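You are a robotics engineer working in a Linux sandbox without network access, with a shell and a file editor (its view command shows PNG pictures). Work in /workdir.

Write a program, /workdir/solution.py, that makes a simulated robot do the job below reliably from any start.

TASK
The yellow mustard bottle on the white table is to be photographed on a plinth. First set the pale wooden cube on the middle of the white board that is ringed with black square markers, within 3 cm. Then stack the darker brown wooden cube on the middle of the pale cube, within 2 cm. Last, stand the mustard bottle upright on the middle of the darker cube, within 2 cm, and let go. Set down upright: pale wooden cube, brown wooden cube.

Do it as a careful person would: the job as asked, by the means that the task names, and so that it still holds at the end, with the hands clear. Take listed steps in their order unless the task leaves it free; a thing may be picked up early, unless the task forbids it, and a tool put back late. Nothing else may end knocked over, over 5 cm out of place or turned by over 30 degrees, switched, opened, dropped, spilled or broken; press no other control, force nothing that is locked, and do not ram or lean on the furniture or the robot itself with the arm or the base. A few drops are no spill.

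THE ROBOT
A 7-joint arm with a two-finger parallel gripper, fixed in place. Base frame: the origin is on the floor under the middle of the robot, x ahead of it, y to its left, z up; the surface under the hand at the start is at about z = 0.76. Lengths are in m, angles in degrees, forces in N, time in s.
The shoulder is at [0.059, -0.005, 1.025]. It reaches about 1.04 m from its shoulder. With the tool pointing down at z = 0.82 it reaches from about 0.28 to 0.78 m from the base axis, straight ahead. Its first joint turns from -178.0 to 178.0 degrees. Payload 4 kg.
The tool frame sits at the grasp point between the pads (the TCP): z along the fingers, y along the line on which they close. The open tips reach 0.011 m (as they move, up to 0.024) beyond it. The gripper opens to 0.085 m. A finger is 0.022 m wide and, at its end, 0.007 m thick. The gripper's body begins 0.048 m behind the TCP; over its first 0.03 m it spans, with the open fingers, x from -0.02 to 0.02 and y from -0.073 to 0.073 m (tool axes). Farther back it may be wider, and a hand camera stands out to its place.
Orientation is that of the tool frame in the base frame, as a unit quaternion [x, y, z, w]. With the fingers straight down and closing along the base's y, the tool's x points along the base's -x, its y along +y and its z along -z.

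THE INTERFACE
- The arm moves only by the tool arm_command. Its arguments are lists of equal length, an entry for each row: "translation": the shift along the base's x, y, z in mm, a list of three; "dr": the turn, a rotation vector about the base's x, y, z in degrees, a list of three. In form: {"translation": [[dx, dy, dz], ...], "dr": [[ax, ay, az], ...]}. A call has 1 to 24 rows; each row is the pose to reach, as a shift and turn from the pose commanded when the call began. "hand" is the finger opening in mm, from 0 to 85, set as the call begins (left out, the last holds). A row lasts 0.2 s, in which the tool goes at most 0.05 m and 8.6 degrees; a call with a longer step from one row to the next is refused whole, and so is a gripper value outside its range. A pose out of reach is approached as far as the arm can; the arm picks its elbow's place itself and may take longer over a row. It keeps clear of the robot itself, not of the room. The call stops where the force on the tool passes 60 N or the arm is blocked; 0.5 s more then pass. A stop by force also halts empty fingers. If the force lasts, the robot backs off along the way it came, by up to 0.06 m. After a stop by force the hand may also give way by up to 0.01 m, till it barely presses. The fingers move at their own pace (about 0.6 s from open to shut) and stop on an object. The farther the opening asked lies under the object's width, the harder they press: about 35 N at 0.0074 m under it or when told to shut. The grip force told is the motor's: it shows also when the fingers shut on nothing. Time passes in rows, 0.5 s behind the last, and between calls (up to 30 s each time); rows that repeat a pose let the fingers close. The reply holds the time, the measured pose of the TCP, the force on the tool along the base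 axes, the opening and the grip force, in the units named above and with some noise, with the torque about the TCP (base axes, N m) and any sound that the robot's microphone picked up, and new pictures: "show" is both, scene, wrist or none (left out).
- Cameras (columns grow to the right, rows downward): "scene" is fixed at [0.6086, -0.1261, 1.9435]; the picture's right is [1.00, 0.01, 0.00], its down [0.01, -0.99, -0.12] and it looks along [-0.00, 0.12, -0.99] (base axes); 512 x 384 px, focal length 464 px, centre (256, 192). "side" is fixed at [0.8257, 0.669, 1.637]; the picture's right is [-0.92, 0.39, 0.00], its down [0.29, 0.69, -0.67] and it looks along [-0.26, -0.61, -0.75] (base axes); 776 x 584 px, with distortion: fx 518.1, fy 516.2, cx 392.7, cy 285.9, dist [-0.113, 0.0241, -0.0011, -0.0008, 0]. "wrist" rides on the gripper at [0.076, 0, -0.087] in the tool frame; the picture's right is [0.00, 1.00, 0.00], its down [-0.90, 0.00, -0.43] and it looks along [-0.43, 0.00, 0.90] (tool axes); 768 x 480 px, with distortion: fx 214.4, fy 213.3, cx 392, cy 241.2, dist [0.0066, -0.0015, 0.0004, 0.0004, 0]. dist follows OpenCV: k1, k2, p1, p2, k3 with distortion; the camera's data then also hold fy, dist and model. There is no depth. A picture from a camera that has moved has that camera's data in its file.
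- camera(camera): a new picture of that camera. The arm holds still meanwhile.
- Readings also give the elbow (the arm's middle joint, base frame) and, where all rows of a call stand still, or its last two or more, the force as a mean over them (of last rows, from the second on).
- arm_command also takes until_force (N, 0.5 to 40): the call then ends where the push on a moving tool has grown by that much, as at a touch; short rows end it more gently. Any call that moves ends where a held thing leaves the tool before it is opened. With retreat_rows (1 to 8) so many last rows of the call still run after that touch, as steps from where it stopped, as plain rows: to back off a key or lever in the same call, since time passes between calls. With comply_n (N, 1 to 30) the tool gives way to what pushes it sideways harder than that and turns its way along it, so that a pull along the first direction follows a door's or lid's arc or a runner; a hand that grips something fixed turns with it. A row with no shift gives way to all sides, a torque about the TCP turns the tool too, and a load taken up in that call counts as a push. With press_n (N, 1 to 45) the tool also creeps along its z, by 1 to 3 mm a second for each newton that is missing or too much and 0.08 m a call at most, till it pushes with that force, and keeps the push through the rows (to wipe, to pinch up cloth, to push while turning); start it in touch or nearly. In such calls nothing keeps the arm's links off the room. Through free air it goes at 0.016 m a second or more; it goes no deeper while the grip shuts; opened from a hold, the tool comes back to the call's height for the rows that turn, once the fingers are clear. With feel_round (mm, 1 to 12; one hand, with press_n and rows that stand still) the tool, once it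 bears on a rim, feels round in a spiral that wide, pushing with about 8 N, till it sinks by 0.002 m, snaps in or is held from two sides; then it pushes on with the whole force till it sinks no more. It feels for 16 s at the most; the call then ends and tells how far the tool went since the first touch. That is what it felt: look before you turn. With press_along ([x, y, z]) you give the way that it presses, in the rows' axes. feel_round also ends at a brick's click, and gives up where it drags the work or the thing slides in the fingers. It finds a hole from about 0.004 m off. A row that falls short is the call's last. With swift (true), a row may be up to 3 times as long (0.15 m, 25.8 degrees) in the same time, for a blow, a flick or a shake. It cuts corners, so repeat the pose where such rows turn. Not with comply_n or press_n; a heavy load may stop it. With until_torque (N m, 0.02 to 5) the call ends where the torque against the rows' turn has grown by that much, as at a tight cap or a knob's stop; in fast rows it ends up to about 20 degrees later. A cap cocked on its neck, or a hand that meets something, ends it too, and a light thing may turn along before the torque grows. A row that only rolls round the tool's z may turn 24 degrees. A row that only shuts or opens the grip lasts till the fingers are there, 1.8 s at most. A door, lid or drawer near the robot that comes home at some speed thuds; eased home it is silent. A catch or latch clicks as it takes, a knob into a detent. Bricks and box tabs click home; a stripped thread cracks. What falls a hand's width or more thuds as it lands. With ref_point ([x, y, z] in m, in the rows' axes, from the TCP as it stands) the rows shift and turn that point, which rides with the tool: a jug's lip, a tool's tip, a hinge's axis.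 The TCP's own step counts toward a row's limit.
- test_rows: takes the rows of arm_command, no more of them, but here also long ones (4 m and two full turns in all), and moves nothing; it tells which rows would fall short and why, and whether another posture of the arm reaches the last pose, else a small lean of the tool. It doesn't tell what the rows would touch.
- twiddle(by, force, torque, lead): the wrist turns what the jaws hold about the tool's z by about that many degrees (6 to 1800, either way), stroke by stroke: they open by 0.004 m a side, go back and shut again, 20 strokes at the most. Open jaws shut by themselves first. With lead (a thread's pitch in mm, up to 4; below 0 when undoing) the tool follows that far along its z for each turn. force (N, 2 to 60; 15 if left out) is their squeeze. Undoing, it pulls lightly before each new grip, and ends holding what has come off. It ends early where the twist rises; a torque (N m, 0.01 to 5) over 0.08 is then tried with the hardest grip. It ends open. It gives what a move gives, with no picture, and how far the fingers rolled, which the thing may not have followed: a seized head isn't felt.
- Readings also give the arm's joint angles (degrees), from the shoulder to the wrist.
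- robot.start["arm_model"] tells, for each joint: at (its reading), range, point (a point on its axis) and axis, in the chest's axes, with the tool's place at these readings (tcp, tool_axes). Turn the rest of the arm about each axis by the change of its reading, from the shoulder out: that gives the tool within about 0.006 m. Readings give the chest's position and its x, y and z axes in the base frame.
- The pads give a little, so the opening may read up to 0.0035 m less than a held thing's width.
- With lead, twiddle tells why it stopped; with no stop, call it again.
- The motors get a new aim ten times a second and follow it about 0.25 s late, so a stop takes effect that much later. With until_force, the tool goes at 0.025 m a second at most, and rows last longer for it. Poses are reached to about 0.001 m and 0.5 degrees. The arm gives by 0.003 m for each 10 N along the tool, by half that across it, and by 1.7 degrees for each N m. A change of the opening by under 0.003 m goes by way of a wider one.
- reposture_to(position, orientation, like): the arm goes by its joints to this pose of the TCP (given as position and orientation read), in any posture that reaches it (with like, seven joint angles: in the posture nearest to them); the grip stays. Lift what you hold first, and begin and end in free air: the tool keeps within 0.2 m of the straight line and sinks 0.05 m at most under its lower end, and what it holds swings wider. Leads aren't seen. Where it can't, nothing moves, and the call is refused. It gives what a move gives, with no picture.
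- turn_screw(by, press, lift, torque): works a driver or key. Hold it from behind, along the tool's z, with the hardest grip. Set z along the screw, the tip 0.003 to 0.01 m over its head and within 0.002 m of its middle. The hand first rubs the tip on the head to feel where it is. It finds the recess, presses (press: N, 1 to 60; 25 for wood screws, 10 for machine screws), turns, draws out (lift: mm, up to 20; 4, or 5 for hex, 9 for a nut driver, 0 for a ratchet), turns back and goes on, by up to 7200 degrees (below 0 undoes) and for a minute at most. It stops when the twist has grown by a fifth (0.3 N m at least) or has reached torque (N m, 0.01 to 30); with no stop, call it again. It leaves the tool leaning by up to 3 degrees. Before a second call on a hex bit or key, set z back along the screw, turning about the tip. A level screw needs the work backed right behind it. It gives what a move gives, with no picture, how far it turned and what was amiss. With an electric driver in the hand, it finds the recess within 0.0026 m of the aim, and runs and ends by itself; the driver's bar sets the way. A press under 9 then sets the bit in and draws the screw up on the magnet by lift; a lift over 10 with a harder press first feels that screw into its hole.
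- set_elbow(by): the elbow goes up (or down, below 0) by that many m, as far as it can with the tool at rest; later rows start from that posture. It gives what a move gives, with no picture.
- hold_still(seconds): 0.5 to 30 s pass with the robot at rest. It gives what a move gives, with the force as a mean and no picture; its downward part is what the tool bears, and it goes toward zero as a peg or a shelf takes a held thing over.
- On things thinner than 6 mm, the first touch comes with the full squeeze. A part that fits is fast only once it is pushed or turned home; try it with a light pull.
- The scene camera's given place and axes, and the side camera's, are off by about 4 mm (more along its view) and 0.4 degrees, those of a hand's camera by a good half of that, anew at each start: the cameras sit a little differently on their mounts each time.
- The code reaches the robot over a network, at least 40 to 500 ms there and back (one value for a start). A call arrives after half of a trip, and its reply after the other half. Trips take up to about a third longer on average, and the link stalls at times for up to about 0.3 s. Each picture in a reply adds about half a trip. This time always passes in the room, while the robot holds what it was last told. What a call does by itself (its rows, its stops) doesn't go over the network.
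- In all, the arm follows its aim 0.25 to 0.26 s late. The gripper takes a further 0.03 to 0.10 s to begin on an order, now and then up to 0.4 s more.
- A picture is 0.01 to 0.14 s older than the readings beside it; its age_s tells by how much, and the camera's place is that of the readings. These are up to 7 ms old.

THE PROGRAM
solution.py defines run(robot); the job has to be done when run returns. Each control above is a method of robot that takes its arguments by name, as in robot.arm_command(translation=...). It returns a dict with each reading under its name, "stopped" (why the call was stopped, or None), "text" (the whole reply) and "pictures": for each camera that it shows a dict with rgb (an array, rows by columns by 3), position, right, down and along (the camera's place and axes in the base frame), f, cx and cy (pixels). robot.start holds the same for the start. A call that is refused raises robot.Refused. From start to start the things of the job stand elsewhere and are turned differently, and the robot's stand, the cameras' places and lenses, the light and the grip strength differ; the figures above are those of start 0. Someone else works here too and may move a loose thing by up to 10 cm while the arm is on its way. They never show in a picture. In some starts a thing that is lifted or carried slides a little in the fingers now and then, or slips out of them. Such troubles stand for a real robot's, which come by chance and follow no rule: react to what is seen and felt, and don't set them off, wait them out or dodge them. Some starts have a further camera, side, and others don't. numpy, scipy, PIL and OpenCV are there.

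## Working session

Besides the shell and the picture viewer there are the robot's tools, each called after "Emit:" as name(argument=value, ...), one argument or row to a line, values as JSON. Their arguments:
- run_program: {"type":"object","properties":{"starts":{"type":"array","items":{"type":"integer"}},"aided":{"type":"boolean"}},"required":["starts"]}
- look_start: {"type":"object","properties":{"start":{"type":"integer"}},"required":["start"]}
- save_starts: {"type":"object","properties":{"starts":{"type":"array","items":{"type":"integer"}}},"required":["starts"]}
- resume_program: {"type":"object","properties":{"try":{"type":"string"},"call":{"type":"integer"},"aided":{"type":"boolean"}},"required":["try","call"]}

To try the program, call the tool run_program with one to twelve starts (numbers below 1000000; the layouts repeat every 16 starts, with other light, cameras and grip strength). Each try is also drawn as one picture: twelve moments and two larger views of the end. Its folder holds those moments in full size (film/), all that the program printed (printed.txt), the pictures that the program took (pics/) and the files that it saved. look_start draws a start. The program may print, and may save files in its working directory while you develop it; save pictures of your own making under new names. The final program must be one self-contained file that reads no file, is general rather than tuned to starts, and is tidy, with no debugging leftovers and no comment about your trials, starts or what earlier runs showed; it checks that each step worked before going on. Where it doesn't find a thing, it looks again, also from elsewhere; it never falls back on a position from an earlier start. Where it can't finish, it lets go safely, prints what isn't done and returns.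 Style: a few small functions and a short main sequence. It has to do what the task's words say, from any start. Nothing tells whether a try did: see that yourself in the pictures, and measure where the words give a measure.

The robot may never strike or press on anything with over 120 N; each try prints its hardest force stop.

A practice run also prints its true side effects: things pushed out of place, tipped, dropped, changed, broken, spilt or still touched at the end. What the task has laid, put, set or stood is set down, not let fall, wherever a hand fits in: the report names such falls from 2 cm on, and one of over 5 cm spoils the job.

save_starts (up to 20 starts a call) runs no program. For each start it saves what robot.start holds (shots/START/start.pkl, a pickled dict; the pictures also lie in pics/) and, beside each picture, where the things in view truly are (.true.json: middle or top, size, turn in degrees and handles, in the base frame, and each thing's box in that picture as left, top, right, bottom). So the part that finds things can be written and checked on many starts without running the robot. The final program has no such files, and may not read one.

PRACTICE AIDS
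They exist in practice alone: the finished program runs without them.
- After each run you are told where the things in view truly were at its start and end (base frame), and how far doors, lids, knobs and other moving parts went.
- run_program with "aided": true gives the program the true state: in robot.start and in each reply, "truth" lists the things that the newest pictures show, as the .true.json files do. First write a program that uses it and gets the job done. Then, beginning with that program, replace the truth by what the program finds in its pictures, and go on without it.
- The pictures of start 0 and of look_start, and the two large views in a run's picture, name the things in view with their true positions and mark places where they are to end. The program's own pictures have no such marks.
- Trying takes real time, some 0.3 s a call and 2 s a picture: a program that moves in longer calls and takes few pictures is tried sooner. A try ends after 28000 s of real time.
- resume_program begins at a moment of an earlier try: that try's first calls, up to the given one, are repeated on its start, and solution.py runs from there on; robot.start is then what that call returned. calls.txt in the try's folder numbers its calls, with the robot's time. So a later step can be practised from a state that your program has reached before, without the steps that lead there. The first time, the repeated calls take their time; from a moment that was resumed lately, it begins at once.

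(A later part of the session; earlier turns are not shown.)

```bash
cd /workdir; cat dev/part_geom.py dev/part_see.py
```

```text
"""Stack the pale cube, the dark cube and the mustard bottle on the middle of the marker board.

The hand camera finds each thing by fitting a model of its shape to its outline. Every round
surveys the table and does the first step that is still open, so a thing that was moved or
has slipped is simply found and fetched again. Poses are 4 x 4 matrices in the base frame.
"""
import contextlib
import itertools

import cv2
import numpy as np
from scipy import ndimage
from scipy.linalg import block_diag
from scipy.spatial.distance import cdist
from scipy.spatial.transform import Rotation

UP = np.array([0.0, 0.0, 1.0])
NOMINAL_LEVEL = 0.7615  # between the table's top and that of the thin board
MARKER_SIDE = 0.06
MARKERS = np.array([(0.1057 * (i - 2), 0.1246 * (j - 2.5)) for i in range(5) for j in range(6)
                    if i in (0, 4) or j in (0, 5)])
ORDER = ("pale cube", "dark cube", "bottle")
PALE, DARK, BOTTLE = ORDER
CAN = "can"
BASE = {DARK: PALE, BOTTLE: DARK}
HEIGHT = {PALE: 0.064, DARK: 0.060, BOTTLE: 0.160, CAN: 0.102}
WIDTH = {PALE: 0.060, DARK: 0.058, BOTTLE: 0.054, CAN: 0.067}
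COLOUR = {PALE: "wood", DARK: "wood", BOTTLE: "yellow", CAN: "red"}


# ---------------------------------------------------------------- geometry

def frame(position, rotation=None):
    pose = np.eye(4)
    pose[:3, 3] = position
    if rotation is not None:
        pose[:3, :3] = rotation.as_matrix()
    return pose


def turn(axes, *degrees):
    return Rotation.from_euler(axes, np.squeeze(degrees), degrees=True)


def apply(pose, points):
    return np.asarray(points) @ pose[:3, :3].T + pose[:3, 3]


def raised(pose, height):
    return frame(UP * height) @ pose


def wrap(angle, period=360):
    return (angle + period / 2) % period - period / 2


def heading(pose):
    return np.degrees(np.arctan2(pose[1, 0], pose[0, 0]))


def upright(pose, z):
    """The pose stood straight, with its middle at the height z."""
    return frame([*pose[:2, 3], z], turn("z", heading(pose)))


def apart(a, b):
    """Level distance between two poses."""
    return np.linalg.norm(a[:2, 3] - b[:2, 3])


def difference(a, b):
    """Shift and rotation vector (degrees) that take pose a to pose b."""
    return b[:3, 3] - a[:3, 3], Rotation.from_matrix(b[:3, :3] @ a[:3, :3].T).as_rotvec(degrees=True)


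def faces(name):
    """Points on the top and bottom of a cube."""
    steps = np.linspace(-0.5, 0.5, 5) * WIDTH[name]
    return np.array(list(itertools.product(steps, steps, (-HEIGHT[name] / 2, HEIGHT[name] / 2))))


def rings(name, profile, squareness=2.0):
    """Points on level rings, each given as (height, half length, half width)."""
    angle = np.linspace(0, 2 * np.pi, 24, endpoint=False)
    x, y = (np.sign(v) * abs(v) ** (2 / squareness) for v in (np.cos(angle), np.sin(angle)))
    return np.vstack([np.c_[a * x, b * y, np.full(24, z - HEIGHT[name] / 2)] for z, a, b in profile])


# Each thing as convex parts, about its middle.
PARTS = {
    PALE: [faces(PALE)],
    DARK: [faces(DARK)],
    CAN: [rings(CAN, [(z, 0.0335, 0.0335) for z in (0, 0.102)])],
    BOTTLE: [rings(BOTTLE, [(0.0, 0.0434, 0.024), (0.012, 0.0469, 0.0264), (0.03, 0.045, 0.0258),
                            (0.06, 0.0411, 0.023)], 2.8),
             rings(BOTTLE, [(0.06, 0.0411, 0.023), (0.08, 0.0428, 0.0243), (0.105, 0.0453, 0.0261),
                            (0.12, 0.0434, 0.0259), (0.13, 0.0405, 0.0241), (0.14, 0.0331, 0.0195)], 2.8),
             rings(BOTTLE, [(0.1497, 0.0189, 0.0189), (0.1627, 0.0189, 0.0189)]),
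             rings(BOTTLE, [(0.162, 0.0121, 0.0121), (0.173, 0.0103, 0.0103), (0.1857, 0.0043, 0.0043)])],
}
POINTS = {name: np.vstack(parts) for name, parts in PARTS.items()}


# ---------------------------------------------------------------- seeing

# The twists (m and degrees) that a standing thing may be away from where it is looked for.
ANYWHERE = np.diag([0.03, 0.03, 0.002, 0, 0, 45])[[0, 1, 2, 5]]
NEARBY = np.diag([0.006, 0.006, 0.002, 0, 0, 5])[[0, 1, 2, 5]]
PRIOR = 20
MIDDLE_TONE = 2.15  # brightness over saturation, between the two woods
YAWS = {PALE: (0, 30, 60), DARK: (0, 30, 60), BOTTLE: (0, 45, 90, 135), CAN: (0,)}


def balanced_hsv(rgb):
    """Hue, saturation and value, with the table as the measure of white."""
    rgb = cv2.GaussianBlur(rgb.astype(np.float32), (0, 0), 0.6)
    grey = rgb.min(2)
    white = np.median(rgb[grey >= np.percentile(grey, 85)], axis=0)
    return cv2.split(cv2.cvtColor(rgb / white, cv2.COLOR_RGB2HSV))


def colour_masks(hue, saturation, value):
    """Where each colour is, and where the plain background is against which its true edges show."""
    red = ndimage.binary_opening((value > 0.12) & (abs(wrap(hue)) < 14) & (saturation > 0.35))
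    masks = {"wood": (value > 0.28) & (abs(hue - 28) < 10) & (saturation > np.where(value > 0.6, 0.2, 0.34))
             & (saturation < 0.56),
             "yellow": (value > 0.28) & (abs(hue - 48) < 10) & (saturation > 0.4),
             "red": ndimage.binary_closing(ndimage.maximum_filter(red, 15) & (saturation > 0.25), iterations=3)}
    white = (value > 0.55) & (saturation < 0.15)
    smooth = ndimage.morphological_gradient(value, 3) < 0.12
    plain = {"wood": white, "yellow": white | (value > 0.45) & (abs(hue - 26) < 10) & (saturation > 0.3),
             "red": ndimage.binary_dilation(ndimage.binary_opening(white & smooth, np.ones((9, 9))), iterations=2)}
    return {colour: ndimage.binary_fill_holes(ndimage.binary_opening(mask)) for colour, mask in masks.items()}, plain


class View:
    """A picture with its camera, split up by colour."""

    def __init__(self, picture):
        self.origin = np.array(picture["position"])
        self.axes = np.array([picture["right"], picture["down"], picture["along"]])
        self.focal = np.array([picture["f"], picture.get("fy", picture["f"])])
        self.centre = np.array([picture["cx"], picture["cy"]]) - 0.5
        lens = np.array([[self.focal[0], 0, self.centre[0]], [0, self.focal[1], self.centre[1]], [0, 0, 1]])
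        rgb = cv2.undistort(picture["rgb"], lens, np.array(picture.get("dist", [0.0] * 5), float))
        hue, saturation, self.value = balanced_hsv(rgb)
        self.paleness = self.value / (saturation + 1e-3)
        self.masks, plain = colour_masks(hue, saturation, self.value)
        self.edges = {colour: edges(mask, plain[colour]) for colour, mask in self.masks.items()}

    def depth(self, point):
        return (point - self.origin) @ self.axes[2]

    def project(self, points):
        local = (points - self.origin) @ self.axes.T
        return local[..., :2] / np.maximum(local[..., 2:], 0.01) * self.focal + self.centre

    def shows(self, point):
        return self.depth(point) > 0.03 and (abs(self.project(point) - self.centre) < self.centre).all()

    def on_level(self, pixels, z):
        """Where the rays of these pixels meet the level z; not a number where they do not."""
        rays = np.c_[(np.reshape(pixels, (-1, 2)) - self.centre) / self.focal, np.ones(np.size(pixels) // 2)] @ self.axes
        reach = (z - self.origin[2]) / rays[:, 2]
        return self.origin + rays * np.where(reach > 0, reach, np.nan)[:, None]


def edges(mask, plain):
    """The pixels round a mask, and for each whether plain background lies beside it."""
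    contours = cv2.findContours(mask.astype(np.uint8), cv2.RETR_EXTERNAL, cv2.CHAIN_APPROX_NONE)[0]
    pixels = np.vstack([np.zeros((0, 2), int)] + [contour[:, 0] for contour in contours if len(contour) > 12])
    beside = ndimage.binary_dilation(plain & ~mask, np.ones((5, 5)))
    return pixels, beside[pixels[:, 1], pixels[:, 0]]


def silhouette(view, name, pose):
    """The convex outlines of a thing's parts in a view."""
    return [cv2.convexHull(view.project(apply(pose, part)).astype(np.float32))[:, 0] for part in PARTS[name]]


def outside_by(pixels, outlines):
    """Signed distance of pixels from the union of convex outlines."""
    distance = np.full(len(pixels), np.inf)
    for outline in outlines:
        sides = np.roll(outline, -1, 0) - outline
        normals = np.c_[sides[:, 1], -sides[:, 0]] / (np.linalg.norm(sides, axis=1)[:, None] + 1e-9)
        distance = np.minimum(distance, (pixels @ normals.T - (outline * normals).sum(1)).max(1))
    return distance


def covers(view, name, pose, others):
    """Outlines of the other things that may hide this one or merge with it."""
    return [outline for other, place in others.items() if view.depth(place[:3, 3]) > 0.06
            and (COLOUR[other] == COLOUR[name] or view.depth(place[:3, 3]) < view.depth(pose[:3, 3]))
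            for outline in silhouette(view, other, place)]


def evidence(view, name, pose, others):
    """The edge pixels that may belong to a thing near this pose, and how many pixels a millimetre takes there."""
    pixels, own = view.edges[COLOUR[name]]
    size = 0.001 * view.focal[0] / max(view.depth(pose[:3, 3]), 0.08)
    near = outside_by(pixels, silhouette(view, name, pose)) < 30 * size
    near &= outside_by(pixels, covers(view, name, pose, others)) > 2 + 2 * size
    keep = np.flatnonzero(near)
    stride = 1 + len(keep) // 250
    return pixels[keep[::stride]], own[keep[::stride]], size, stride


def misfit(view, name, pose, pixels, own):
    """How far edge pixels lie off the thing's outline; those that may not be its own may lie inside it."""
    distance = outside_by(pixels, silhouette(view, name, pose)) + 0.5
    return np.where(own, distance, np.maximum(distance, 0))


def confirmed(view, name, pose, others):
    """The share of a thing's uncovered outline that the view confirms, less what it contradicts."""
    pixels, own, size, stride = evidence(view, name, pose, others)
    errors, slack = misfit(view, name, pose, pixels, own), 1 + 1.5 * size
    right, wrong = own & (abs(errors) < slack), (abs(errors) >= slack) & (errors < 3 + 10 * size)
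    points = view.project(apply(pose, POINTS[name])).astype(np.float32)
    uncovered = max(np.mean(outside_by(points, covers(view, name, pose, others)) > 0), 0.5)
    return (right.sum() - wrong.sum()) * stride / (uncovered * cv2.arcLength(cv2.convexHull(points), True))


def nudged(pose, twist):
    """The pose after a shift (m) and a turn about its middle (degrees), along the base axes."""
    turned = frame(pose[:3, 3] + twist[:3], Rotation.from_rotvec(twist[3:], degrees=True))
    turned[:3, :3] = turned[:3, :3] @ pose[:3, :3]
    return turned


def fit(name, start, views, others, freedom=ANYWHERE):
    """Match a thing's outline to the views; return its pose and how much of the outline they confirm.

    The rows of freedom are the twists that the thing may have made, at their likely sizes."""
    views = [view for view in views if view.shows(start[:3, 3])]
    if not views:
        return start, -1
    amounts, probes = np.zeros(len(freedom)), 0.01 * np.vstack([np.zeros(len(freedom)), np.eye(len(freedom))])
    for tolerance in (15, 6, 2, 0.5):
        seen = [(view, *evidence(view, name, nudged(start, amounts @ freedom), others)) for view in views]
        scale = np.hstack([np.full(len(pixels), 0.7 + tolerance * size) for _, pixels, _, size, _ in seen])
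        for _ in range(3):
            poses = [nudged(start, (amounts + probe) @ freedom) for probe in probes]
            errors = np.array([np.hstack([misfit(view, name, pose, pixels, own) for view, pixels, own, *_ in seen])
                               for pose in poses])
            slopes = (errors[1:] - errors[0]) / 0.01
            weighted = slopes / (1 + (errors[0] / scale) ** 2)
            amounts -= np.linalg.solve(weighted @ slopes.T + PRIOR * np.eye(len(freedom)),
                                       weighted @ errors[0] + PRIOR * amounts)
    pose = nudged(start, amounts @ freedom)
    scores = [confirmed(view, name, pose, others) for view in views]
    return pose, (max(scores) + np.mean(scores)) / 2


def wrong_tone(name, pose, views):
    """By how much a cube's top is too dark for the pale cube, or too pale for the dark one."""
    if COLOUR[name] != "wood":
        return 0
    top = apply(pose, [(x, y, HEIGHT[name] / 2) for x in (-0.015, 0, 0.015) for y in (-0.015, 0, 0.015)])
    tones = np.hstack([ndimage.map_coordinates(view.paleness * view.masks["wood"], view.project(top).T[::-1], order=0)
                       for view in views])
    return max((np.median(tones[tones > 0]) - MIDDLE_TONE) * (-1 if name == PALE else 1), 0) if tones.any() else 1


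def spots(view, name, z, others):
    """Middles of the patches of a thing's colour that other things do not account for, on the level z."""
    mask = view.masks[COLOUR[name]].astype(np.uint8)
    for other, place in others.items():
        if COLOUR[other] == COLOUR[name] and view.depth(place[:3, 3]) > 0.06:
            cv2.fillPoly(mask, [outline.astype(np.int32) for outline in silhouette(view, other, place)], 0)
    room = cv2.distanceTransform(mask, cv2.DIST_L2, 5)
    for _ in range(8):
        _, radius, _, pixel = cv2.minMaxLoc(room)
        if radius < 2:
            return
        cv2.circle(room, pixel, int(2 * radius) + 2, 0, -1)
        spot = view.on_level(pixel, z)[0]
        if 0.007 < radius * view.depth(spot) / view.focal[0] < 0.07:
            yield spot


def guesses(name, views, heights, others):
    """Poses in which a thing may stand, with its middle at one of the heights."""
    for z in heights:
        tried = []
        for spot in itertools.chain(*(spots(view, name, z, others) for view in views)):
            if all(np.linalg.norm(spot - earlier) > 0.015 for earlier in tried):
                tried.append(spot)
                yield from (frame(spot, turn("z", yaw)) for yaw in YAWS[name])


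def find(name, views, starts, others, least):
    """The pose that suits a thing best, sought from each of the starts; None if none scores the least."""
    best, best_score = None, least
    for start in starts:
        pose, score = fit(name, start, views, others)
        score -= 2 * wrong_tone(name, pose, views)
        if score > best_score:
            best, best_score = upright(pose, start[2, 3]), score
        if best_score > 0.65:
            break
    return best


def markers(view, z):
    """Middles and directions of the black squares that a view shows on the level z."""
    found = []
    for contour in cv2.findContours((view.value < 0.55).astype(np.uint8), cv2.RETR_LIST, cv2.CHAIN_APPROX_NONE)[0]:
        points = view.on_level(contour, z)[:, :2].astype(np.float32)
        if len(points) > 20 and np.isfinite(points).all():
            middle, sides, angle = cv2.minAreaRect(points * 1000)
            square = cv2.contourArea(cv2.convexHull(points * 1000)) > 0.85 * np.prod(sides)
            if square and np.allclose(np.array(sides) / 1000, MARKER_SIDE, atol=0.01):
                found.append((middle[0] / 1000, middle[1] / 1000, angle))
    return np.reshape(found, (-1, 3))


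def find_board(view, z):
    """The pose of the middle of the board's top, from the ring of markers, or None."""
    found = markers(view, z)
    if len(found) < 9:
        return None
    seen = found[:, :2] @ [1, 1j]
    ring = MARKERS @ [1, 1j]
    square = np.exp(1j * np.angle(np.exp(4j * np.radians(found[:, 2])).sum()) / 4)
    layouts = [point + way * (ring - corner) for way in (square, 1j * square) for point in seen for corner in ring]
    gaps = max((abs(layout[:, None] - seen) for layout in layouts), key=lambda gap: (gap < 0.022).sum())
    model, match = np.nonzero(gaps < 0.022)
    if len(model) < 9:
        return None
    middle, way = np.linalg.lstsq(np.c_[np.ones(len(model)), ring[model]], seen[match], rcond=None)[0]
    position = view.origin + (np.array([middle.real, middle.imag, z]) - view.origin) / abs(way)
    return frame(position, turn("z", np.degrees(np.angle(way))))
```

```bash
cd /workdir; cat dev/part_move.py; cat dev/build.sh; cat dev/shim.py
```

```text
# ---------------------------------------------------------------- moving

SHOULDER = np.array([0.06, 0.0, 1.025])
UPPER_ARM, FOREARM, WRIST_TO_TOOL = 0.42, 0.314, 0.31
POLE = np.array([-0.04, 0.165])  # the upright on the robot's own stand
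OPEN = 85

# The open fingers, palm, wrist and camera as balls (x, y, z, radius) in the tool frame.
FINGER = [(0.044, 0.004, 0.011), (0.046, -0.012, 0.012), (0.05, -0.03, 0.014), (0.054, -0.05, 0.02),
          (0.052, -0.075, 0.022), (0.04, -0.1, 0.025)]
HAND = np.array([(0, side * y, z, radius) for side in (-1, 1) for y, z, radius in FINGER]
                + [(0, y, -0.068, 0.022) for y in (-0.025, 0, 0.025)]
                + [(0, 0, z, 0.048) for z in np.arange(-0.11, -0.33, -0.03)]
                + [(0.08, 0, -0.1, 0.025), (0.065, 0, -0.18, 0.04)])


def bearing(pose):
    return np.degrees(np.arctan2(pose[1, 3] - SHOULDER[1], pose[0, 3] - SHOULDER[0]))


def tool(position, azimuth, tilt):
    """The tool with its fingers tilted from straight down towards an azimuth, and the camera on top."""
    return frame(position, turn("ZYX", azimuth, -tilt, 180))


def facing(pose):
    """The tool's azimuth, counted on from its bearing so that the wrist never winds up."""
    return bearing(pose) + wrap(np.degrees(np.arctan2(pose[0, 1], -pose[1, 1])) - bearing(pose))


def coordinates(way):
    """Tool poses as rows of position, azimuth and tilt, and the way covered at each; 2 degrees count as 1 cm."""
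    rows = np.array([np.r_[pose[:3, 3], facing(pose), difference(np.eye(4), tool(0, facing(pose), 0).T @ pose)[1]]
                     for pose in way])
    steps = np.diff(rows, axis=0)
    lengths = np.maximum(np.linalg.norm(steps[:, :3], axis=1), np.linalg.norm(steps[:, 3:], axis=1) / 200)
    return rows, np.r_[0, np.cumsum(lengths + 1e-9)]


def length(way):
    return coordinates(way)[1][-1]


def along(way, shares):
    """The tool's poses at these shares of a way."""
    rows, covered = coordinates(way)
    rows = np.transpose([np.interp(shares * covered[-1], covered, column) for column in rows.T])
    return [tool(row[:3], row[3], 0) @ frame(0, Rotation.from_rotvec(row[4:], degrees=True)) for row in rows]


def evenly(way):
    return along(way, np.linspace(0, 1, int(length(way) / 0.015) + 2))


def in_reach(pose):
    """Whether the arm gets there without stretching out or folding back over its shoulder."""
    wrist = pose[:3, 3] - WRIST_TO_TOOL * pose[:3, 2] - SHOULDER
    distance = np.linalg.norm(wrist)
    if not 0.28 < distance < 0.718:
        return False
    spread = np.arccos((UPPER_ARM ** 2 + distance ** 2 - FOREARM ** 2) / (2 * UPPER_ARM * distance))
    return np.arcsin(wrist[2] / distance) + spread < np.radians(86)


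def clearance(pose, obstacles):
    """The gap between the hand and the obstacles, which are the tops of columns."""
    balls = apply(pose, HAND[:, :3])
    gaps = np.hypot(cdist(balls[:, :2], obstacles[:, :2]), np.maximum(balls[:, 2:] - obstacles[:, 2], 0))
    return (gaps - HAND[:, 3:]).min()


def lift_needed(pose, balls, obstacles, margin):
    """How far balls that ride with the tool must rise to pass over the obstacles."""
    middles = apply(pose, balls[:, :3])
    room = (balls[:, 3:] + margin) ** 2 - cdist(middles[:, :2], obstacles[:, :2], "sqeuclidean")
    return np.where(room > 0, obstacles[:, 2] + np.sqrt(abs(room)) - middles[:, 2:], 0).max(initial=0)


class Arm:
    """The robot, with its newest readings."""

    def __init__(self, robot):
        self.robot = robot
        self.read(robot.start)

    def read(self, reply):
        self.pose = frame(reply["position"], Rotation.from_quat(reply["orientation"]))
        self.opening, self.joints, self.elbow = reply["opening"], reply["joint angles"], reply["elbow"]
        return bool(reply["stopped"])

    def rows(self, poses):
        steps = [difference(self.pose, pose) for pose in poses]
        return {"translation": [(1000 * shift).tolist() for shift, _ in steps],
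                "dr": [spin.tolist() for _, spin in steps]}

    def can_follow(self, way):
        poses = along([self.pose, *way], np.linspace(0, 1, 25)[1:])
        return "would fall short" not in self.robot.test_rows(**self.rows(poses))

    def move(self, way, pace=0.03, **options):
        """Follow a way, easing in and out, at about pace metres a row; tell whether the move was stopped."""
        way = [self.pose, *way]
        count = int(1.3 * length(way) / pace) + 2
        speeds = np.minimum(np.minimum(np.arange(count), np.arange(count)[::-1]) + 1, max(count / 5, 1))
        poses = np.array(along(way, np.cumsum(speeds) / speeds.sum()))
        return any(self.read(self.robot.arm_command(**self.rows(part), **options))
                   for part in np.array_split(poses, -(-count // 24)))

    def grip(self, opening):
        self.read(self.robot.arm_command(**self.rows([self.pose] * 4), hand=opening))

    def look(self):
        return View(self.robot.camera(camera="wrist")["pictures"]["wrist"])

    def mind_pole(self):
        """Swing the elbow up and away if the upper arm is nearing the pole."""
        if np.linalg.norm(np.linspace(SHOULDER, self.elbow)[:, :2] - POLE, axis=1).min() < 0.15:
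            self.read(self.robot.set_elbow(by=0.3))

    def untwist(self, pose):
        """If the arm is twisted, take it to a pose in free air with its elbow up and its wrist straight."""
        for height in (0, 0.01, 0.02, 0.03):
            if (np.abs(self.joints[2::2]) < (30, 45, 90)).all():
                return
            with contextlib.suppress(self.robot.Refused):
                self.read(self.robot.reposture_to(
                    position=raised(pose, height)[:3, 3].tolist(), like=[bearing(pose), 10, 0, 85, 0, 70, 0],
                    orientation=Rotation.from_matrix(pose[:3, :3]).as_quat().tolist()))
cd /workdir/dev; cat part_geom.py part_see.py part_move.py part_job.py > clean.py
if [ "$1" = clean ]; then cp clean.py ../solution.py; else cat clean.py shim.py $2 > ../solution.py; fi
python -c "import ast;ast.parse(open('/workdir/solution.py').read())"; wc -l clean.py


# ======== development shim ========
import pickle as _pk, functools as _ft, time as _tm, traceback as _tb
_N={'pale wooden cube':PALE,'dark wooden cube':DARK,'mustard bottle':BOTTLE,'soup can':CAN}
_S=dict(log=[],truth={},clock=0,f=None,call=0)
def _say(*a): print(f"[{_S['call']} {_S['clock']:.0f}s]",*a,file=_S['f'],flush=True)
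def _note(m,kw,r):
    _S['clock']=r.get('clock',_S['clock'])
    for t in r.get('truth',[]):
        if t['name'] in _N: _S['truth'][_N[t['name']]]=t
        elif t['name']=='marker board' and 'top' in t: _S['truth']['board']=dict(centre=t['top'],yaw=t['yaw'],tilt=0)
    _S['log'].append((m,kw,dict(r,pictures={k:dict(p,rgb=cv2.imencode('.png',p['rgb'])[1]) for k,p in r.get('pictures',{}).items()})))
    if r.get('stopped'): _say('   stop:',r['stopped'][:70],r.get('contact_force'),r.get('opening'))
    if 'would fall short' in r: _say('   short:',str(r['would fall short'])[:110])
    if m in('reposture_to','set_elbow'): _say('   '+m,_S.get('q'),'->',r['joint angles'],r['text'][:60].replace('\n',' | '))
    _S['q']=r.get('joint angles',_S.get('q'))
class _Robot:
    def __init__(s,r): s.r=r; s.start=r.start; s.Refused=r.Refused; _note('start',{},r.start)
    def __getattr__(s,m):
        def call(**kw):
            _S['call']+=1
            try: r=getattr(s.r,m)(**kw)
            except s.Refused as e: _S['log'].append((m,kw,str(e))); _say('   refused',m,str(e)[:120]); raise
            _note(m,kw,r); return r
        return call
def _err(n,T):
    t=_S['truth'].get(n)
    if t is None: return f"{n} at {T[:3,3].round(3)}"
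    return f"{n} err {((T[:3,3]-t['centre'])*1000).round(0)} yaw {wrap(heading(T)-t['yaw'],180 if n in(BOTTLE,'board') else 90):.0f} tilt {np.degrees(np.arccos(min(T[2,2],1))):.0f}/{t['tilt']}"
def _wrap(owner,name,after):
    f=owner[name] if isinstance(owner,dict) else getattr(owner,name)
    def g(*a,**k):
        t=_tm.process_time(); r=f(*a,**k); after(r,_tm.process_time()-t,*a,**k); return r
    owner.__setitem__(name,g) if isinstance(owner,dict) else setattr(owner,name,g)
_scores=[]
_wrap(globals(),'fit',lambda r,t,*a,**k:_scores.append(r[1]))
def _sc():
    s=max(_scores,default=-9); n=len(_scores); _scores.clear(); return f"score {s:.2f}/{n}"
_wrap(Scene,'locate',lambda r,t,s,n,v,*a,**k:_say(' locate',_err(n,s.things[n]) if r else n+' NONE',_sc(),f'{t:.1f}s'))
_wrap(Scene,'locate_under',lambda r,t,s,n,v:_say(' under',_err(BASE[n],s.things[BASE[n]]),_sc()))
_wrap(Scene,'locate_board',lambda r,t,s,v:_say(' board',_err('board',s.board) if r else 'NONE'))
_wrap(Load,'watch',lambda r,t,s,v:_say(' held',_err(s.name,s.pose),_sc(),f"slide {(s.arm.pose@s.first_grip-s.pose)[2,3]*1000:.0f} open {s.arm.opening} foot {s.pose[2,3]-HEIGHT[s.name]/2-s.scene.level:.3f} {t:.1f}s"))
_wrap(globals(),'plan',lambda r,t,a,s,n,p:_say('PLAN',n,'grasp',coordinates([r[0]])[0][0].round(3)[[0,1,2,3,5]],'rel %.0f'%(facing(r[0])-bearing(r[0])),'rest',r[1][:3,3].round(3),f'{t:.1f}s'))
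_wrap(globals(),'pick',lambda r,t,a,s,n,g:_say('PICK',n,r is not None,_sc(),a.opening,a.joints,r and round(r.sight_error,4)))
_wrap(globals(),'carry_way',lambda r,t,s,l,rest:_say('WAY',len(r),[round((p[2,3]-HEIGHT[l.name]/2-s.level)*100) for p in r],f'{t:.1f}s'))
_wrap(globals(),'set_down',lambda r,t,a,s,l,rest:_say('SET',l.name,r,rest[:3,3].round(3),a.joints))
_wrap(globals(),'survey',lambda r,t,a,s:_say('SURVEY',{n:(s.is_done(n),round(apart(s.things[n],s.goal(n))*1000)) for n in ORDER},a.joints))
def _moved(r,t,a,way,*x,**k):
    d,w=difference(a.pose,way[-1])
    if not r and (np.linalg.norm(d)>.004 or np.linalg.norm(w)>2): _say('   OFF',(d*1000).round(0),w.round(0),a.joints)
_wrap(Arm,'move',_moved)
_run=run
def run(robot):
    np.set_printoptions(suppress=True,precision=3); _S['f']=open('dev.txt','w')
    try: _run(_Robot(robot))
    except Exception: _say(_tb.format_exc()); print('CRASH')
    _pk.dump(_S['log'],open('calls.pkl','wb'))
```

```bash
cd /workdir; cat dev/part_job.py
```

```text
# ---------------------------------------------------------------- the scene

TOLERANCE = {PALE: 0.018, DARK: 0.012, BOTTLE: 0.012}
POSTS = ((0.58, 28), (0.46, 8))  # reach and tilt of the tool for a survey
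BOARD_SPOTS = [(x, y, 0) for x in (-0.2, -0.1, 0.1, 0.2) for y in (-0.2, 0, 0.2)]


class Stuck(Exception):
    """The job cannot go on; the message says why."""


class Scene:
    """What the pictures have shown of the table so far."""

    def __init__(self, pictures):
        self.level, self.board, self.things, self.set_down = NOMINAL_LEVEL, None, {}, set()
        views = [View(picture) for picture in pictures.values()]
        squares = np.vstack([markers(view, self.level) for view in views])
        self.ahead = bearing(frame(np.median(squares, axis=0))) if len(squares) else 0.0
        self.locate(CAN, views, least=0.08)

    def others(self, name):
        return {other: pose for other, pose in self.things.items() if other != name}

    def obstacles(self, but=None):
        return np.vstack([np.zeros(3)] + [apply(pose, POINTS[name]) for name, pose in self.others(but).items()])

    def on_table(self, name, pose):
        return upright(pose, self.level + HEIGHT[name] / 2)

    def stacked_height(self, name):
        """The height of a thing's middle in the finished stack."""
        if name not in BASE:
            return self.level + HEIGHT[name] / 2
        return self.stacked_height(BASE[name]) + (HEIGHT[BASE[name]] + HEIGHT[name]) / 2

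    def goal(self, name):
        return upright(self.things[BASE[name]] if name in BASE else self.board, self.stacked_height(name))

    def is_stacked(self, name):
        return name in BASE and self.things[name][2, 3] > self.stacked_height(name) - 0.02

    def is_done(self, name):
        return (name in self.set_down and apart(self.things[name], self.goal(name)) < TOLERANCE[name]
                and (name not in BASE or self.is_stacked(name) and self.is_done(BASE[name])))

    def locate_board(self, views):
        for view in views:
            board = find_board(view, self.level)
            if board is not None:
                self.board, self.ahead = board, bearing(board)
                if abs(board[2, 3] - self.level) > 0.015:
                    self.level = board[2, 3]
                return True
        return False

    def locate(self, name, views, heights=None, least=0.25):
        """Find a thing where it was last, or anywhere on the table or the stack; tell whether it is there."""
        heights = heights or {self.level + HEIGHT[name] / 2, self.stacked_height(name)}
        last = [self.things[name]] if name in self.things else []
        others = self.others(name)
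        pose = find(name, views, itertools.chain(last, guesses(name, views, heights, others)), others, least)
        if pose is not None:
            self.things[name] = pose
        return pose is not None

    def follow(self, name, view, least=0.25):
        """Find a thing again, which may have been pushed along its level."""
        return self.locate(name, [view], [self.things[name][2, 3]], least)

    def locate_under(self, upper, views):
        """Find the partly hidden cube on which a thing stands."""
        name = BASE[upper]
        start = self.things.get(name, self.things[upper])
        start = upright(start if apart(start, self.things[upper]) < 0.03 else self.things[upper],
                        self.stacked_height(name))
        self.things[name] = upright(fit(name, start, views, self.others(name), NEARBY)[0], start[2, 3])

    def update(self, views, missing):
        """Find what is missing, from the top of the stack down, and return what is missing still."""
        missing = set(missing)
        if self.locate_board(views):
            missing.discard("board")
        self.locate(CAN, views, least=0.08)
        for name in reversed(ORDER):
            if name in missing and self.locate(name, views):
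                missing.discard(name)
                while self.is_stacked(name):
                    self.locate_under(name, views)
                    name = BASE[name]
                    missing.discard(name)
        return missing


def post(scene, azimuth, reach, tilt):
    azimuth = np.clip(azimuth, -85, 85)
    return tool(np.r_[SHOULDER[:2], scene.level + 0.36] + turn("z", azimuth).apply([reach, 0, 0]), azimuth, tilt)


def travel(arm, scene, target):
    """Take the empty hand to a pose, over whatever stands in between."""
    obstacles = scene.obstacles()
    way = [raised(pose, lift_needed(pose, HAND, obstacles, 0.02)) for pose in evenly([arm.pose, target])[1:-1]]
    for leg in np.array_split(np.array([*way, target]), len(way) // 7 + 1):
        arm.move(leg)
        arm.mind_pole()


def survey(arm, scene):
    """Look over the table, and from further places as long as something is missing."""
    missing = {"board", *ORDER}
    for swing in (0, -30, 30, -60, 60):
        azimuth, views = scene.ahead + swing, []
        for reach, tilt in POSTS:
            travel(arm, scene, post(scene, azimuth, reach, tilt))
            views.append(arm.look())
        missing = scene.update(views, missing)
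        if not missing:
            return
    raise Stuck("I cannot find the " + " or the ".join(sorted(missing)) + ".")


# ---------------------------------------------------------------- planning

CARRY_HEIGHT = 0.055
# Tilts of the tool (the best first), sides to come from, and the grasp point's place above and back from the middle.
CUBE_GRASP = (35, 25, 45, 15, 55, 0, 65), (0, 90, 180, 270), 0.0, 0.014
BOTTLE_GRASP = (60, 70, 50), (0, 180), 0.025, 0.008


def hover(name, grasp):
    """The pose from which the hand comes to a grasp, with its tips above the thing's top."""
    return raised(grasp @ frame([0, 0, -0.06]), 0.07 if name == BOTTLE else 0.03)


def grasps(name, pose):
    """Tool poses that take a thing across its width, each with a cost."""
    tilts, sides, height, back = BOTTLE_GRASP if name == BOTTLE else CUBE_GRASP
    for tilt, side in itertools.product(tilts, sides):
        grasp = tool(pose[:3, 3] + UP * height, heading(pose) + side, tilt) @ frame([0, 0, -back])
        yield grasp, abs(facing(grasp) - bearing(grasp)) / 90 + abs(tilt - tilts[0]) / 15


def crowding(name, grasp, obstacles):
    """The cost of having the open hand at a pose, and of its way in and out; infinite where it cannot be."""
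    way = along([grasp, hover(name, grasp)], np.linspace(0, 1, 4))
    gap = min(clearance(pose, obstacles) for pose in way)
    return 100 * max(0.025 - gap, 0) if gap > 0.004 and all(map(in_reach, way)) else np.inf


def options(arm, scene, name, place):
    """Grasps of a thing, each with a pose at the place in which it can be set down, and with the cost of both."""
    pose, obstacles = scene.things[name], scene.obstacles(name)
    for grasp, cost in grasps(name, pose):
        cost += crowding(name, grasp, obstacles) + min(5 * length([arm.pose, hover(name, grasp)]), 0.4)
        for swing in (0, 15, -15, 30, -30, 50, -50) if cost < np.inf else ():
            rest = frame(place[:3, 3], turn("z", heading(pose) + bearing(place) + swing - facing(grasp)))
            release = rest @ np.linalg.inv(pose) @ grasp
            yield cost + abs(swing) / 40 + crowding(name, release, obstacles), grasp, release, rest


def plan(arm, scene, name, places):
    """The best grasp of a thing and its pose at rest, for the first of the places that the arm can serve."""
    for place in places:
        for cost, grasp, release, rest in sorted(options(arm, scene, name, place), key=lambda option: option[0])[:15]:
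            way = [hover(name, grasp), grasp, raised(grasp, CARRY_HEIGHT), raised(release, CARRY_HEIGHT), release]
            if cost < np.inf and arm.can_follow(way):
                return grasp, rest
    raise Stuck(f"I see no way to move the {name}.")


def carry_way(scene, load, rest):
    """The held thing's poses on the lowest way to above its rest, round or over what stands between."""
    start, end = (load.tool_for(scene.on_table(load.name, pose)) for pose in (load.pose, rest))
    obstacles, routes, ways = scene.obstacles(load.name) + UP * (CARRY_HEIGHT - 0.035), [[start, end]], []
    middle = along([start, end], np.array([0.5]))[0]
    routes += [[start, frame(np.r_[spot[:2] - middle[:2, 3], 0]) @ middle, end]
               for spot in apply(scene.board, BOARD_SPOTS)]
    for way in map(evenly, routes):
        steps = np.arange(len(way))
        lifts = np.array([lift_needed(pose, load.balls, obstacles, min(0.005 + 0.008 * step, 0.03))
                          for pose, step in zip(way, steps)]).clip(CARRY_HEIGHT)
        for index, pose in ((0, load.pose), (-1, rest)):
            lifts[index] = max(lifts[index], pose[2, 3] - scene.on_table(load.name, pose)[2, 3] + CARRY_HEIGHT)
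        lifts = (lifts - 0.03 * (abs(steps[:, None] - steps) - 1).clip(0)).max(1)
        way = [raised(pose, lift) for pose, lift in zip(way, lifts)]
        ways.append((lifts.sum() + 10 * sum(not in_reach(pose) for pose in way), way))
    return [pose @ load.grip for pose in min(ways, key=lambda option: option[0])[1]]


def legs(way, steps):
    """Split a way into the first lift, stretches of so many steps, and one unbroken stretch in over its end."""
    last_stop = max((index for index, pose in enumerate(way) if apart(pose, way[-1]) > 0.11), default=0)
    stops = sorted({0, *range(last_stop, 1, -steps), len(way) - 1})
    return [way[start + 1:stop + 1] for start, stop in zip([-1, *stops], stops)]


def spare_places(scene, name):
    """Free places on the board for a thing, the nearest to the robot first."""
    places = [scene.on_table(name, frame(spot)) for spot in apply(scene.board, BOARD_SPOTS)]
    free = [place for place in places if all(apart(place, pose) > 0.15 for pose in (scene.board, *scene.things.values()))]
    return sorted(free, key=lambda place: apart(place, frame(SHOULDER)))


def next_move(scene):
    """The thing to move next and the places where it may go; what is in its way is put aside first."""
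    name = next(name for name in ORDER if not scene.is_done(name))
    for later in reversed(ORDER[ORDER.index(name) + 1:]):
        if scene.is_stacked(later) or apart(scene.things[later], scene.goal(name)) < 0.085:
            return later, spare_places(scene, later)
    return name, [scene.goal(name), *spare_places(scene, name)]


# ---------------------------------------------------------------- handling

TOUCH = 3
SLIDE_LIMIT = 0.015


class Load:
    """A thing between the fingers."""

    def __init__(self, arm, scene, name, seen):
        self.arm, self.scene, self.name, self.in_sight = arm, scene, name, True
        self.sight_error = seen[2, 3] - scene.things[name][2, 3]
        self.grip = self.first_grip = np.linalg.inv(arm.pose) @ raised(seen, -self.sight_error)
        self.balls = np.vstack([HAND, np.c_[apply(self.grip, POINTS[name]), np.full(len(POINTS[name]), 0.004)]])

    @property
    def pose(self):
        return self.arm.pose @ self.grip

    def tool_for(self, pose):
        return pose @ np.linalg.inv(self.grip)

    def is_held(self):
        return self.arm.opening > 0.012

    def is_firm(self):
        slide = (self.arm.pose @ self.first_grip - self.pose)[2, 3]
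        return self.in_sight and slide < SLIDE_LIMIT and -0.004 < self.arm.opening - WIDTH[self.name] < 0.01

    def watch(self, view):
        """See how far the thing has slid and swung in the fingers."""
        across, swing = self.arm.pose[:3, 1], 3 if self.name == BOTTLE else 1
        freedom = block_diag([0.004 * across, 0.004 * np.cross(across, UP), 0.02 * UP], [swing * across, UP])
        starts = [raised(self.arm.pose @ self.first_grip, self.sight_error - slide) for slide in (0, 0.02, 0.045)]
        pose, score = max((fit(self.name, start, [view], self.scene.others(self.name), freedom) for start in starts),
                          key=lambda match: match[1])
        self.in_sight = score > 0.04
        if self.in_sight:
            self.grip = np.linalg.inv(self.arm.pose) @ raised(pose, -self.sight_error)
        self.scene.things[self.name] = self.pose


def seen_at_rest(arm, scene, name):
    """Look at a thing until two pictures running show it in the same place."""
    for count in range(6):
        before = scene.things[name]
        if not scene.follow(name, arm.look()):
            return False
        if count and apart(before, scene.things[name]) < 0.002:
            return True
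    return False


def line_up(arm, scene, name, places):
    """Bring the hand above a thing, following it if it is moved; return the plan for it, or None."""
    grasp, rest = plan(arm, scene, name, places)
    for _ in range(5):
        travel(arm, scene, hover(name, grasp))
        if not seen_at_rest(arm, scene, name):
            return None
        grasp, rest = plan(arm, scene, name, places)
        if length([arm.pose, hover(name, grasp)]) < 0.025:
            return grasp, rest
    return None


def pick(arm, scene, name, grasp):
    """Feel the way down round a thing and grip it; return the load, or None with the hand drawn back."""
    arm.move([hover(name, grasp)])
    if not arm.move([grasp], pace=0.005, until_force=5):
        seen, score = fit(name, scene.things[name], [arm.look()], scene.others(name), NEARBY)
        if score > 0.25 and apart(seen, scene.things[name]) < 0.008:
            scene.set_down.discard(name)
            arm.grip(0)
            load = Load(arm, scene, name, seen)
            if load.is_firm():
                return load
    let_go(arm, name)
    return None


def carry(arm, scene, load, rest):
    """Carry leg by leg, watching the load and its base; return where to set it down, short of rest if need be."""
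    name, planned = load.name, rest
    base = BASE.get(name) if rest[2, 3] > scene.on_table(name, rest)[2, 3] + 0.02 else None
    for leg in legs(carry_way(scene, load, rest), 5 if name == BOTTLE else 9):
        stopped = arm.move([load.tool_for(pose) for pose in leg], pace=0.025)
        if not load.is_held():
            break
        arm.mind_pole()
        view = arm.look()
        load.watch(view)
        if base and 0.06 < apart(load.pose, rest) < 0.25 and scene.follow(base, view, least=0.45):
            rest = frame(np.r_[(scene.things[base] - rest)[:2, 3], 0]) @ rest
        below = scene.on_table(name, load.pose)
        if stopped or not load.is_firm() or apart(rest, planned) > 0.02:
            if lift_needed(load.tool_for(below), load.balls, scene.obstacles(name), 0.008) == 0:
                return below
    return rest


def set_down(arm, scene, load, rest):
    """Lower the load until it touches; tell whether it has come to its rest in the fingers."""
    for target in (rest, rest, scene.on_table(load.name, rest)):
        if not load.is_held():
            return False
        touched = (arm.move([load.tool_for(raised(target, 0.01))], pace=0.005, until_force=TOUCH)
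                   or arm.move([load.tool_for(raised(target, -0.012))], pace=0.002, until_force=TOUCH))
        load.watch(arm.look())
        if touched and load.is_held() and load.pose[2, 3] - target[2, 3] < 0.012:
            return True
    return False


def let_go(arm, name):
    arm.grip(OPEN)
    arm.move([hover(name, arm.pose)], pace=0.015)


def transfer(arm, scene, name, places):
    """Make one try at moving a thing to one of the places, ending with the hand open and above it."""
    arm.untwist(arm.pose)
    grasp, rest = line_up(arm, scene, name, places) or (None, None)
    load = None if grasp is None else pick(arm, scene, name, grasp)
    if load is None:
        print(f"The {name} was not where I reached for it.")
        return
    try:
        rest = carry(arm, scene, load, rest)
    except arm.robot.Refused:
        rest = scene.on_table(name, load.pose)
    if set_down(arm, scene, load, rest):
        scene.set_down.add(name)
        scene.things[name] = upright(load.pose, rest[2, 3])
    else:
        print(f"The {name} slipped out of the fingers.")
        scene.things[name] = scene.on_table(name, load.pose)
    let_go(arm, name)


def run(robot):
    arm, scene = Arm(robot), Scene(robot.start["pictures"])
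    try:
        arm.untwist(post(scene, scene.ahead, *POSTS[0]))
        for _ in range(25):
            survey(arm, scene)
            if scene.is_done(BOTTLE):
                print("The bottle stands on the two cubes in the middle of the board.")
                return
            transfer(arm, scene, *next_move(scene))
    except (Stuck, robot.Refused) as reason:
        print(reason)
    print("Not in place:", ", ".join(name for name in ORDER if not scene.is_done(name)))
```

```bash
cd /workdir; cat dev/t_pole.py; grep -c set_elbow runs/009_*/dev.txt; grep set_elbow runs/009_start56/dev.txt | head -20; ls runs/009_start56; cat runs/009_start56/printed.txt
```

```text
import pickle,glob,sys,numpy as np
from scipy.spatial.transform import Rotation as R
P=np.array([-.04,.165]); t=np.linspace(0,1,30)[:,None]
for d in sorted(glob.glob(sys.argv[1])):
    best=(9,)
    for i,(m,kw,r) in enumerate(pickle.load(open(d+'/calls.pkl','rb'))):
        if i and isinstance(r,dict) and 'elbow' in r:
            w=np.array(r['position'])-.31*R.from_quat(r['orientation']).as_matrix()[:,2]; e=np.array(r['elbow']); s=np.array([.06,0,1.025])
            pts=np.vstack([s+(e-s)*t,e+(w-e)*t]); k=np.linalg.norm(pts[:,:2]-P,axis=1)
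            best=min(best,(round(k.min(),3),i,r['joint angles'],r['contact_force']))
    if best[0]<.14: print(d[-7:],best)
runs/009_start51/dev.txt:19
runs/009_start55/dev.txt:5
runs/009_start56/dev.txt:25
runs/009_start59/dev.txt:22
runs/009_start61/dev.txt:16
[2 5s]    set_elbow [84.8, 10.9, -5.3, 77.0, -3.6, 90.4, 69.5] -> [84.9, 10.8, -5.3, 77.1, -3.5, 90.3, 69.5] clock: 4.7 | position: [0.0414, 0.4015, 1.1417] | orientation: [
[4 8s]    set_elbow [77.6, 11.9, -0.4, 77.1, -8.9, 86.4, 61.7] -> [77.6, 11.9, -0.5, 77.0, -8.9, 86.4, 61.7] clock: 7.7 | position: [0.1003, 0.4267, 1.1378] | orientation: [
[9 16s]    set_elbow [76.5, 17.0, 17.6, 79.6, -7.6, 56.3, 5.7] -> [76.5, 17.0, 17.6, 79.6, -7.6, 56.3, 5.6] clock: 16.3 | position: [0.3137, 0.5221, 1.1207] | orientation: 
[12 20s]    set_elbow [76.2, 15.0, 17.0, 78.1, -5.8, 70.6, 4.6] -> [76.2, 15.1, 17.1, 78.0, -5.8, 70.7, 4.5] clock: 19.9 | position: [0.2849, 0.4618, 1.1208] | orientation: 
[14 22s]    set_elbow [76.2, 13.9, 16.4, 77.3, -4.3, 81.4, 4.1] -> [76.2, 14.0, 16.4, 77.2, -4.3, 81.5, 4.1] clock: 22.5 | position: [0.2601, 0.4133, 1.1222] | orientation: 
[18 33s]    set_elbow [77.6, 14.5, 14.9, 84.3, -7.9, 69.7, 19.9] -> [77.6, 14.5, 14.9, 84.4, -8.0, 69.7, 19.8] clock: 33.0 | position: [0.2364, 0.4492, 1.0837] | orientation: 
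[20 36s]    set_elbow [73.9, 17.4, 9.2, 89.0, -13.6, 60.2, 38.8] -> [73.9, 17.3, 9.2, 89.0, -13.7, 60.2, 38.8] clock: 35.9 | position: [0.2119, 0.4838, 1.0426] | orientation: 
[41 73s]    set_elbow [74.7, 55.3, 28.5, 68.5, -45.0, 29.8, 30.3] -> [70.9, 54.1, 20.8, 68.4, -35.4, 27.3, 24.7] clock: 72.8 | position: [0.4384, 0.687, 0.8612] | orientation: [
[49 89s]    set_elbow [76.3, 36.3, 25.7, 82.3, -28.6, 33.8, 21.1] -> [70.1, 35.2, 15.0, 81.9, -16.7, 31.9, 12.4] clock: 88.6 | position: [0.3928, 0.6036, 0.9682] | orientation: 
[52 94s]    set_elbow [73.7, 17.2, 18.0, 79.4, -7.8, 56.4, 6.0] -> [73.7, 17.2, 18.0, 79.4, -7.8, 56.4, 5.9] clock: 93.5 | position: [0.3425, 0.5083, 1.1208] | orientation: 
[61 109s]    set_elbow [91.7, 10.2, 28.2, 126.8, 36.2, 35.6, -89.9] -> [91.7, 10.3, 28.2, 126.7, 36.2, 35.8, -89.8] clock: 109.0 | position: [0.3192, 0.2754, 0.9411] | orientation:
[63 112s]    set_elbow [98.0, 24.5, 36.4, 131.9, 44.1, 29.7, -120.6] -> [87.7, 22.5, 22.8, 131.6, 51.3, 34.2, -128.4] clock: 112.5 | position: [0.3316, 0.2315, 0.8816] | orientation:
[68 117s]    set_elbow [87.0, 24.3, 21.7, 127.9, 46.0, 37.8, -127.6] -> [87.0, 24.2, 21.8, 128.0, 46.0, 37.8, -127.6] clock: 117.3 | position: [0.3323, 0.2379, 0.8816] | orientation:
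[77 133s]    set_elbow [82.1, 28.3, 24.2, 129.6, 52.7, 29.7, -129.7] -> [82.2, 28.4, 24.2, 129.6, 52.7, 29.7, -129.8] clock: 133.4 | position: [0.3646, 0.2236, 0.8572] | orientation:
[80 137s]    set_elbow [81.9, 30.0, 21.2, 123.6, 55.9, 27.7, -122.1] -> [81.9, 29.9, 21.2, 123.6, 55.9, 27.6, -122.1] clock: 137.3 | position: [0.3771, 0.299, 0.8606] | orientation: 
[83 142s]    set_elbow [75.1, 34.9, 13.1, 110.7, 58.7, 21.9, -102.3] -> [75.2, 34.8, 13.2, 110.8, 58.7, 21.8, -102.4] clock: 141.5 | position: [0.3994, 0.4307, 0.8589] | orientation:
[105 179s]    set_elbow [77.8, 19.9, 3.0, 93.2, 19.6, 35.5, -34.8] -> [77.8, 19.9, 3.0, 93.3, 19.7, 35.4, -34.9] clock: 178.8 | position: [0.2721, 0.5621, 1.043] | orientation: 
[107 182s]    set_elbow [97.0, 30.9, 21.8, 95.6, 45.9, 17.8, -71.9] -> [97.2, 30.9, 22.1, 95.7, 46.0, 17.6, -72.1] clock: 182.1 | position: [0.2685, 0.642, 1.0031] | orientation: 
[109 187s]    set_elbow [116.0, 50.0, 49.7, 91.2, 48.9, 6.4, -95.0] -> [94.9, 42.2, 11.8, 90.3, 91.7, 28.7, -121.6] clock: 186.8 | position: [0.2643, 0.7079, 0.9712] | orientation:
[119 204s]    set_elbow [91.3, 51.2, 11.5, 80.8, 91.2, 27.0, -121.1] -> [91.4, 51.1, 11.5, 80.9, 91.3, 27.0, -121.1] clock: 203.7 | position: [0.2958, 0.7504, 0.9248] | orientation:
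calls.pkl
calls.txt
dev.txt
film
film.png
pics
printed.txt
solution.py
The bottle stands on the two cubes in the middle of the board.
```

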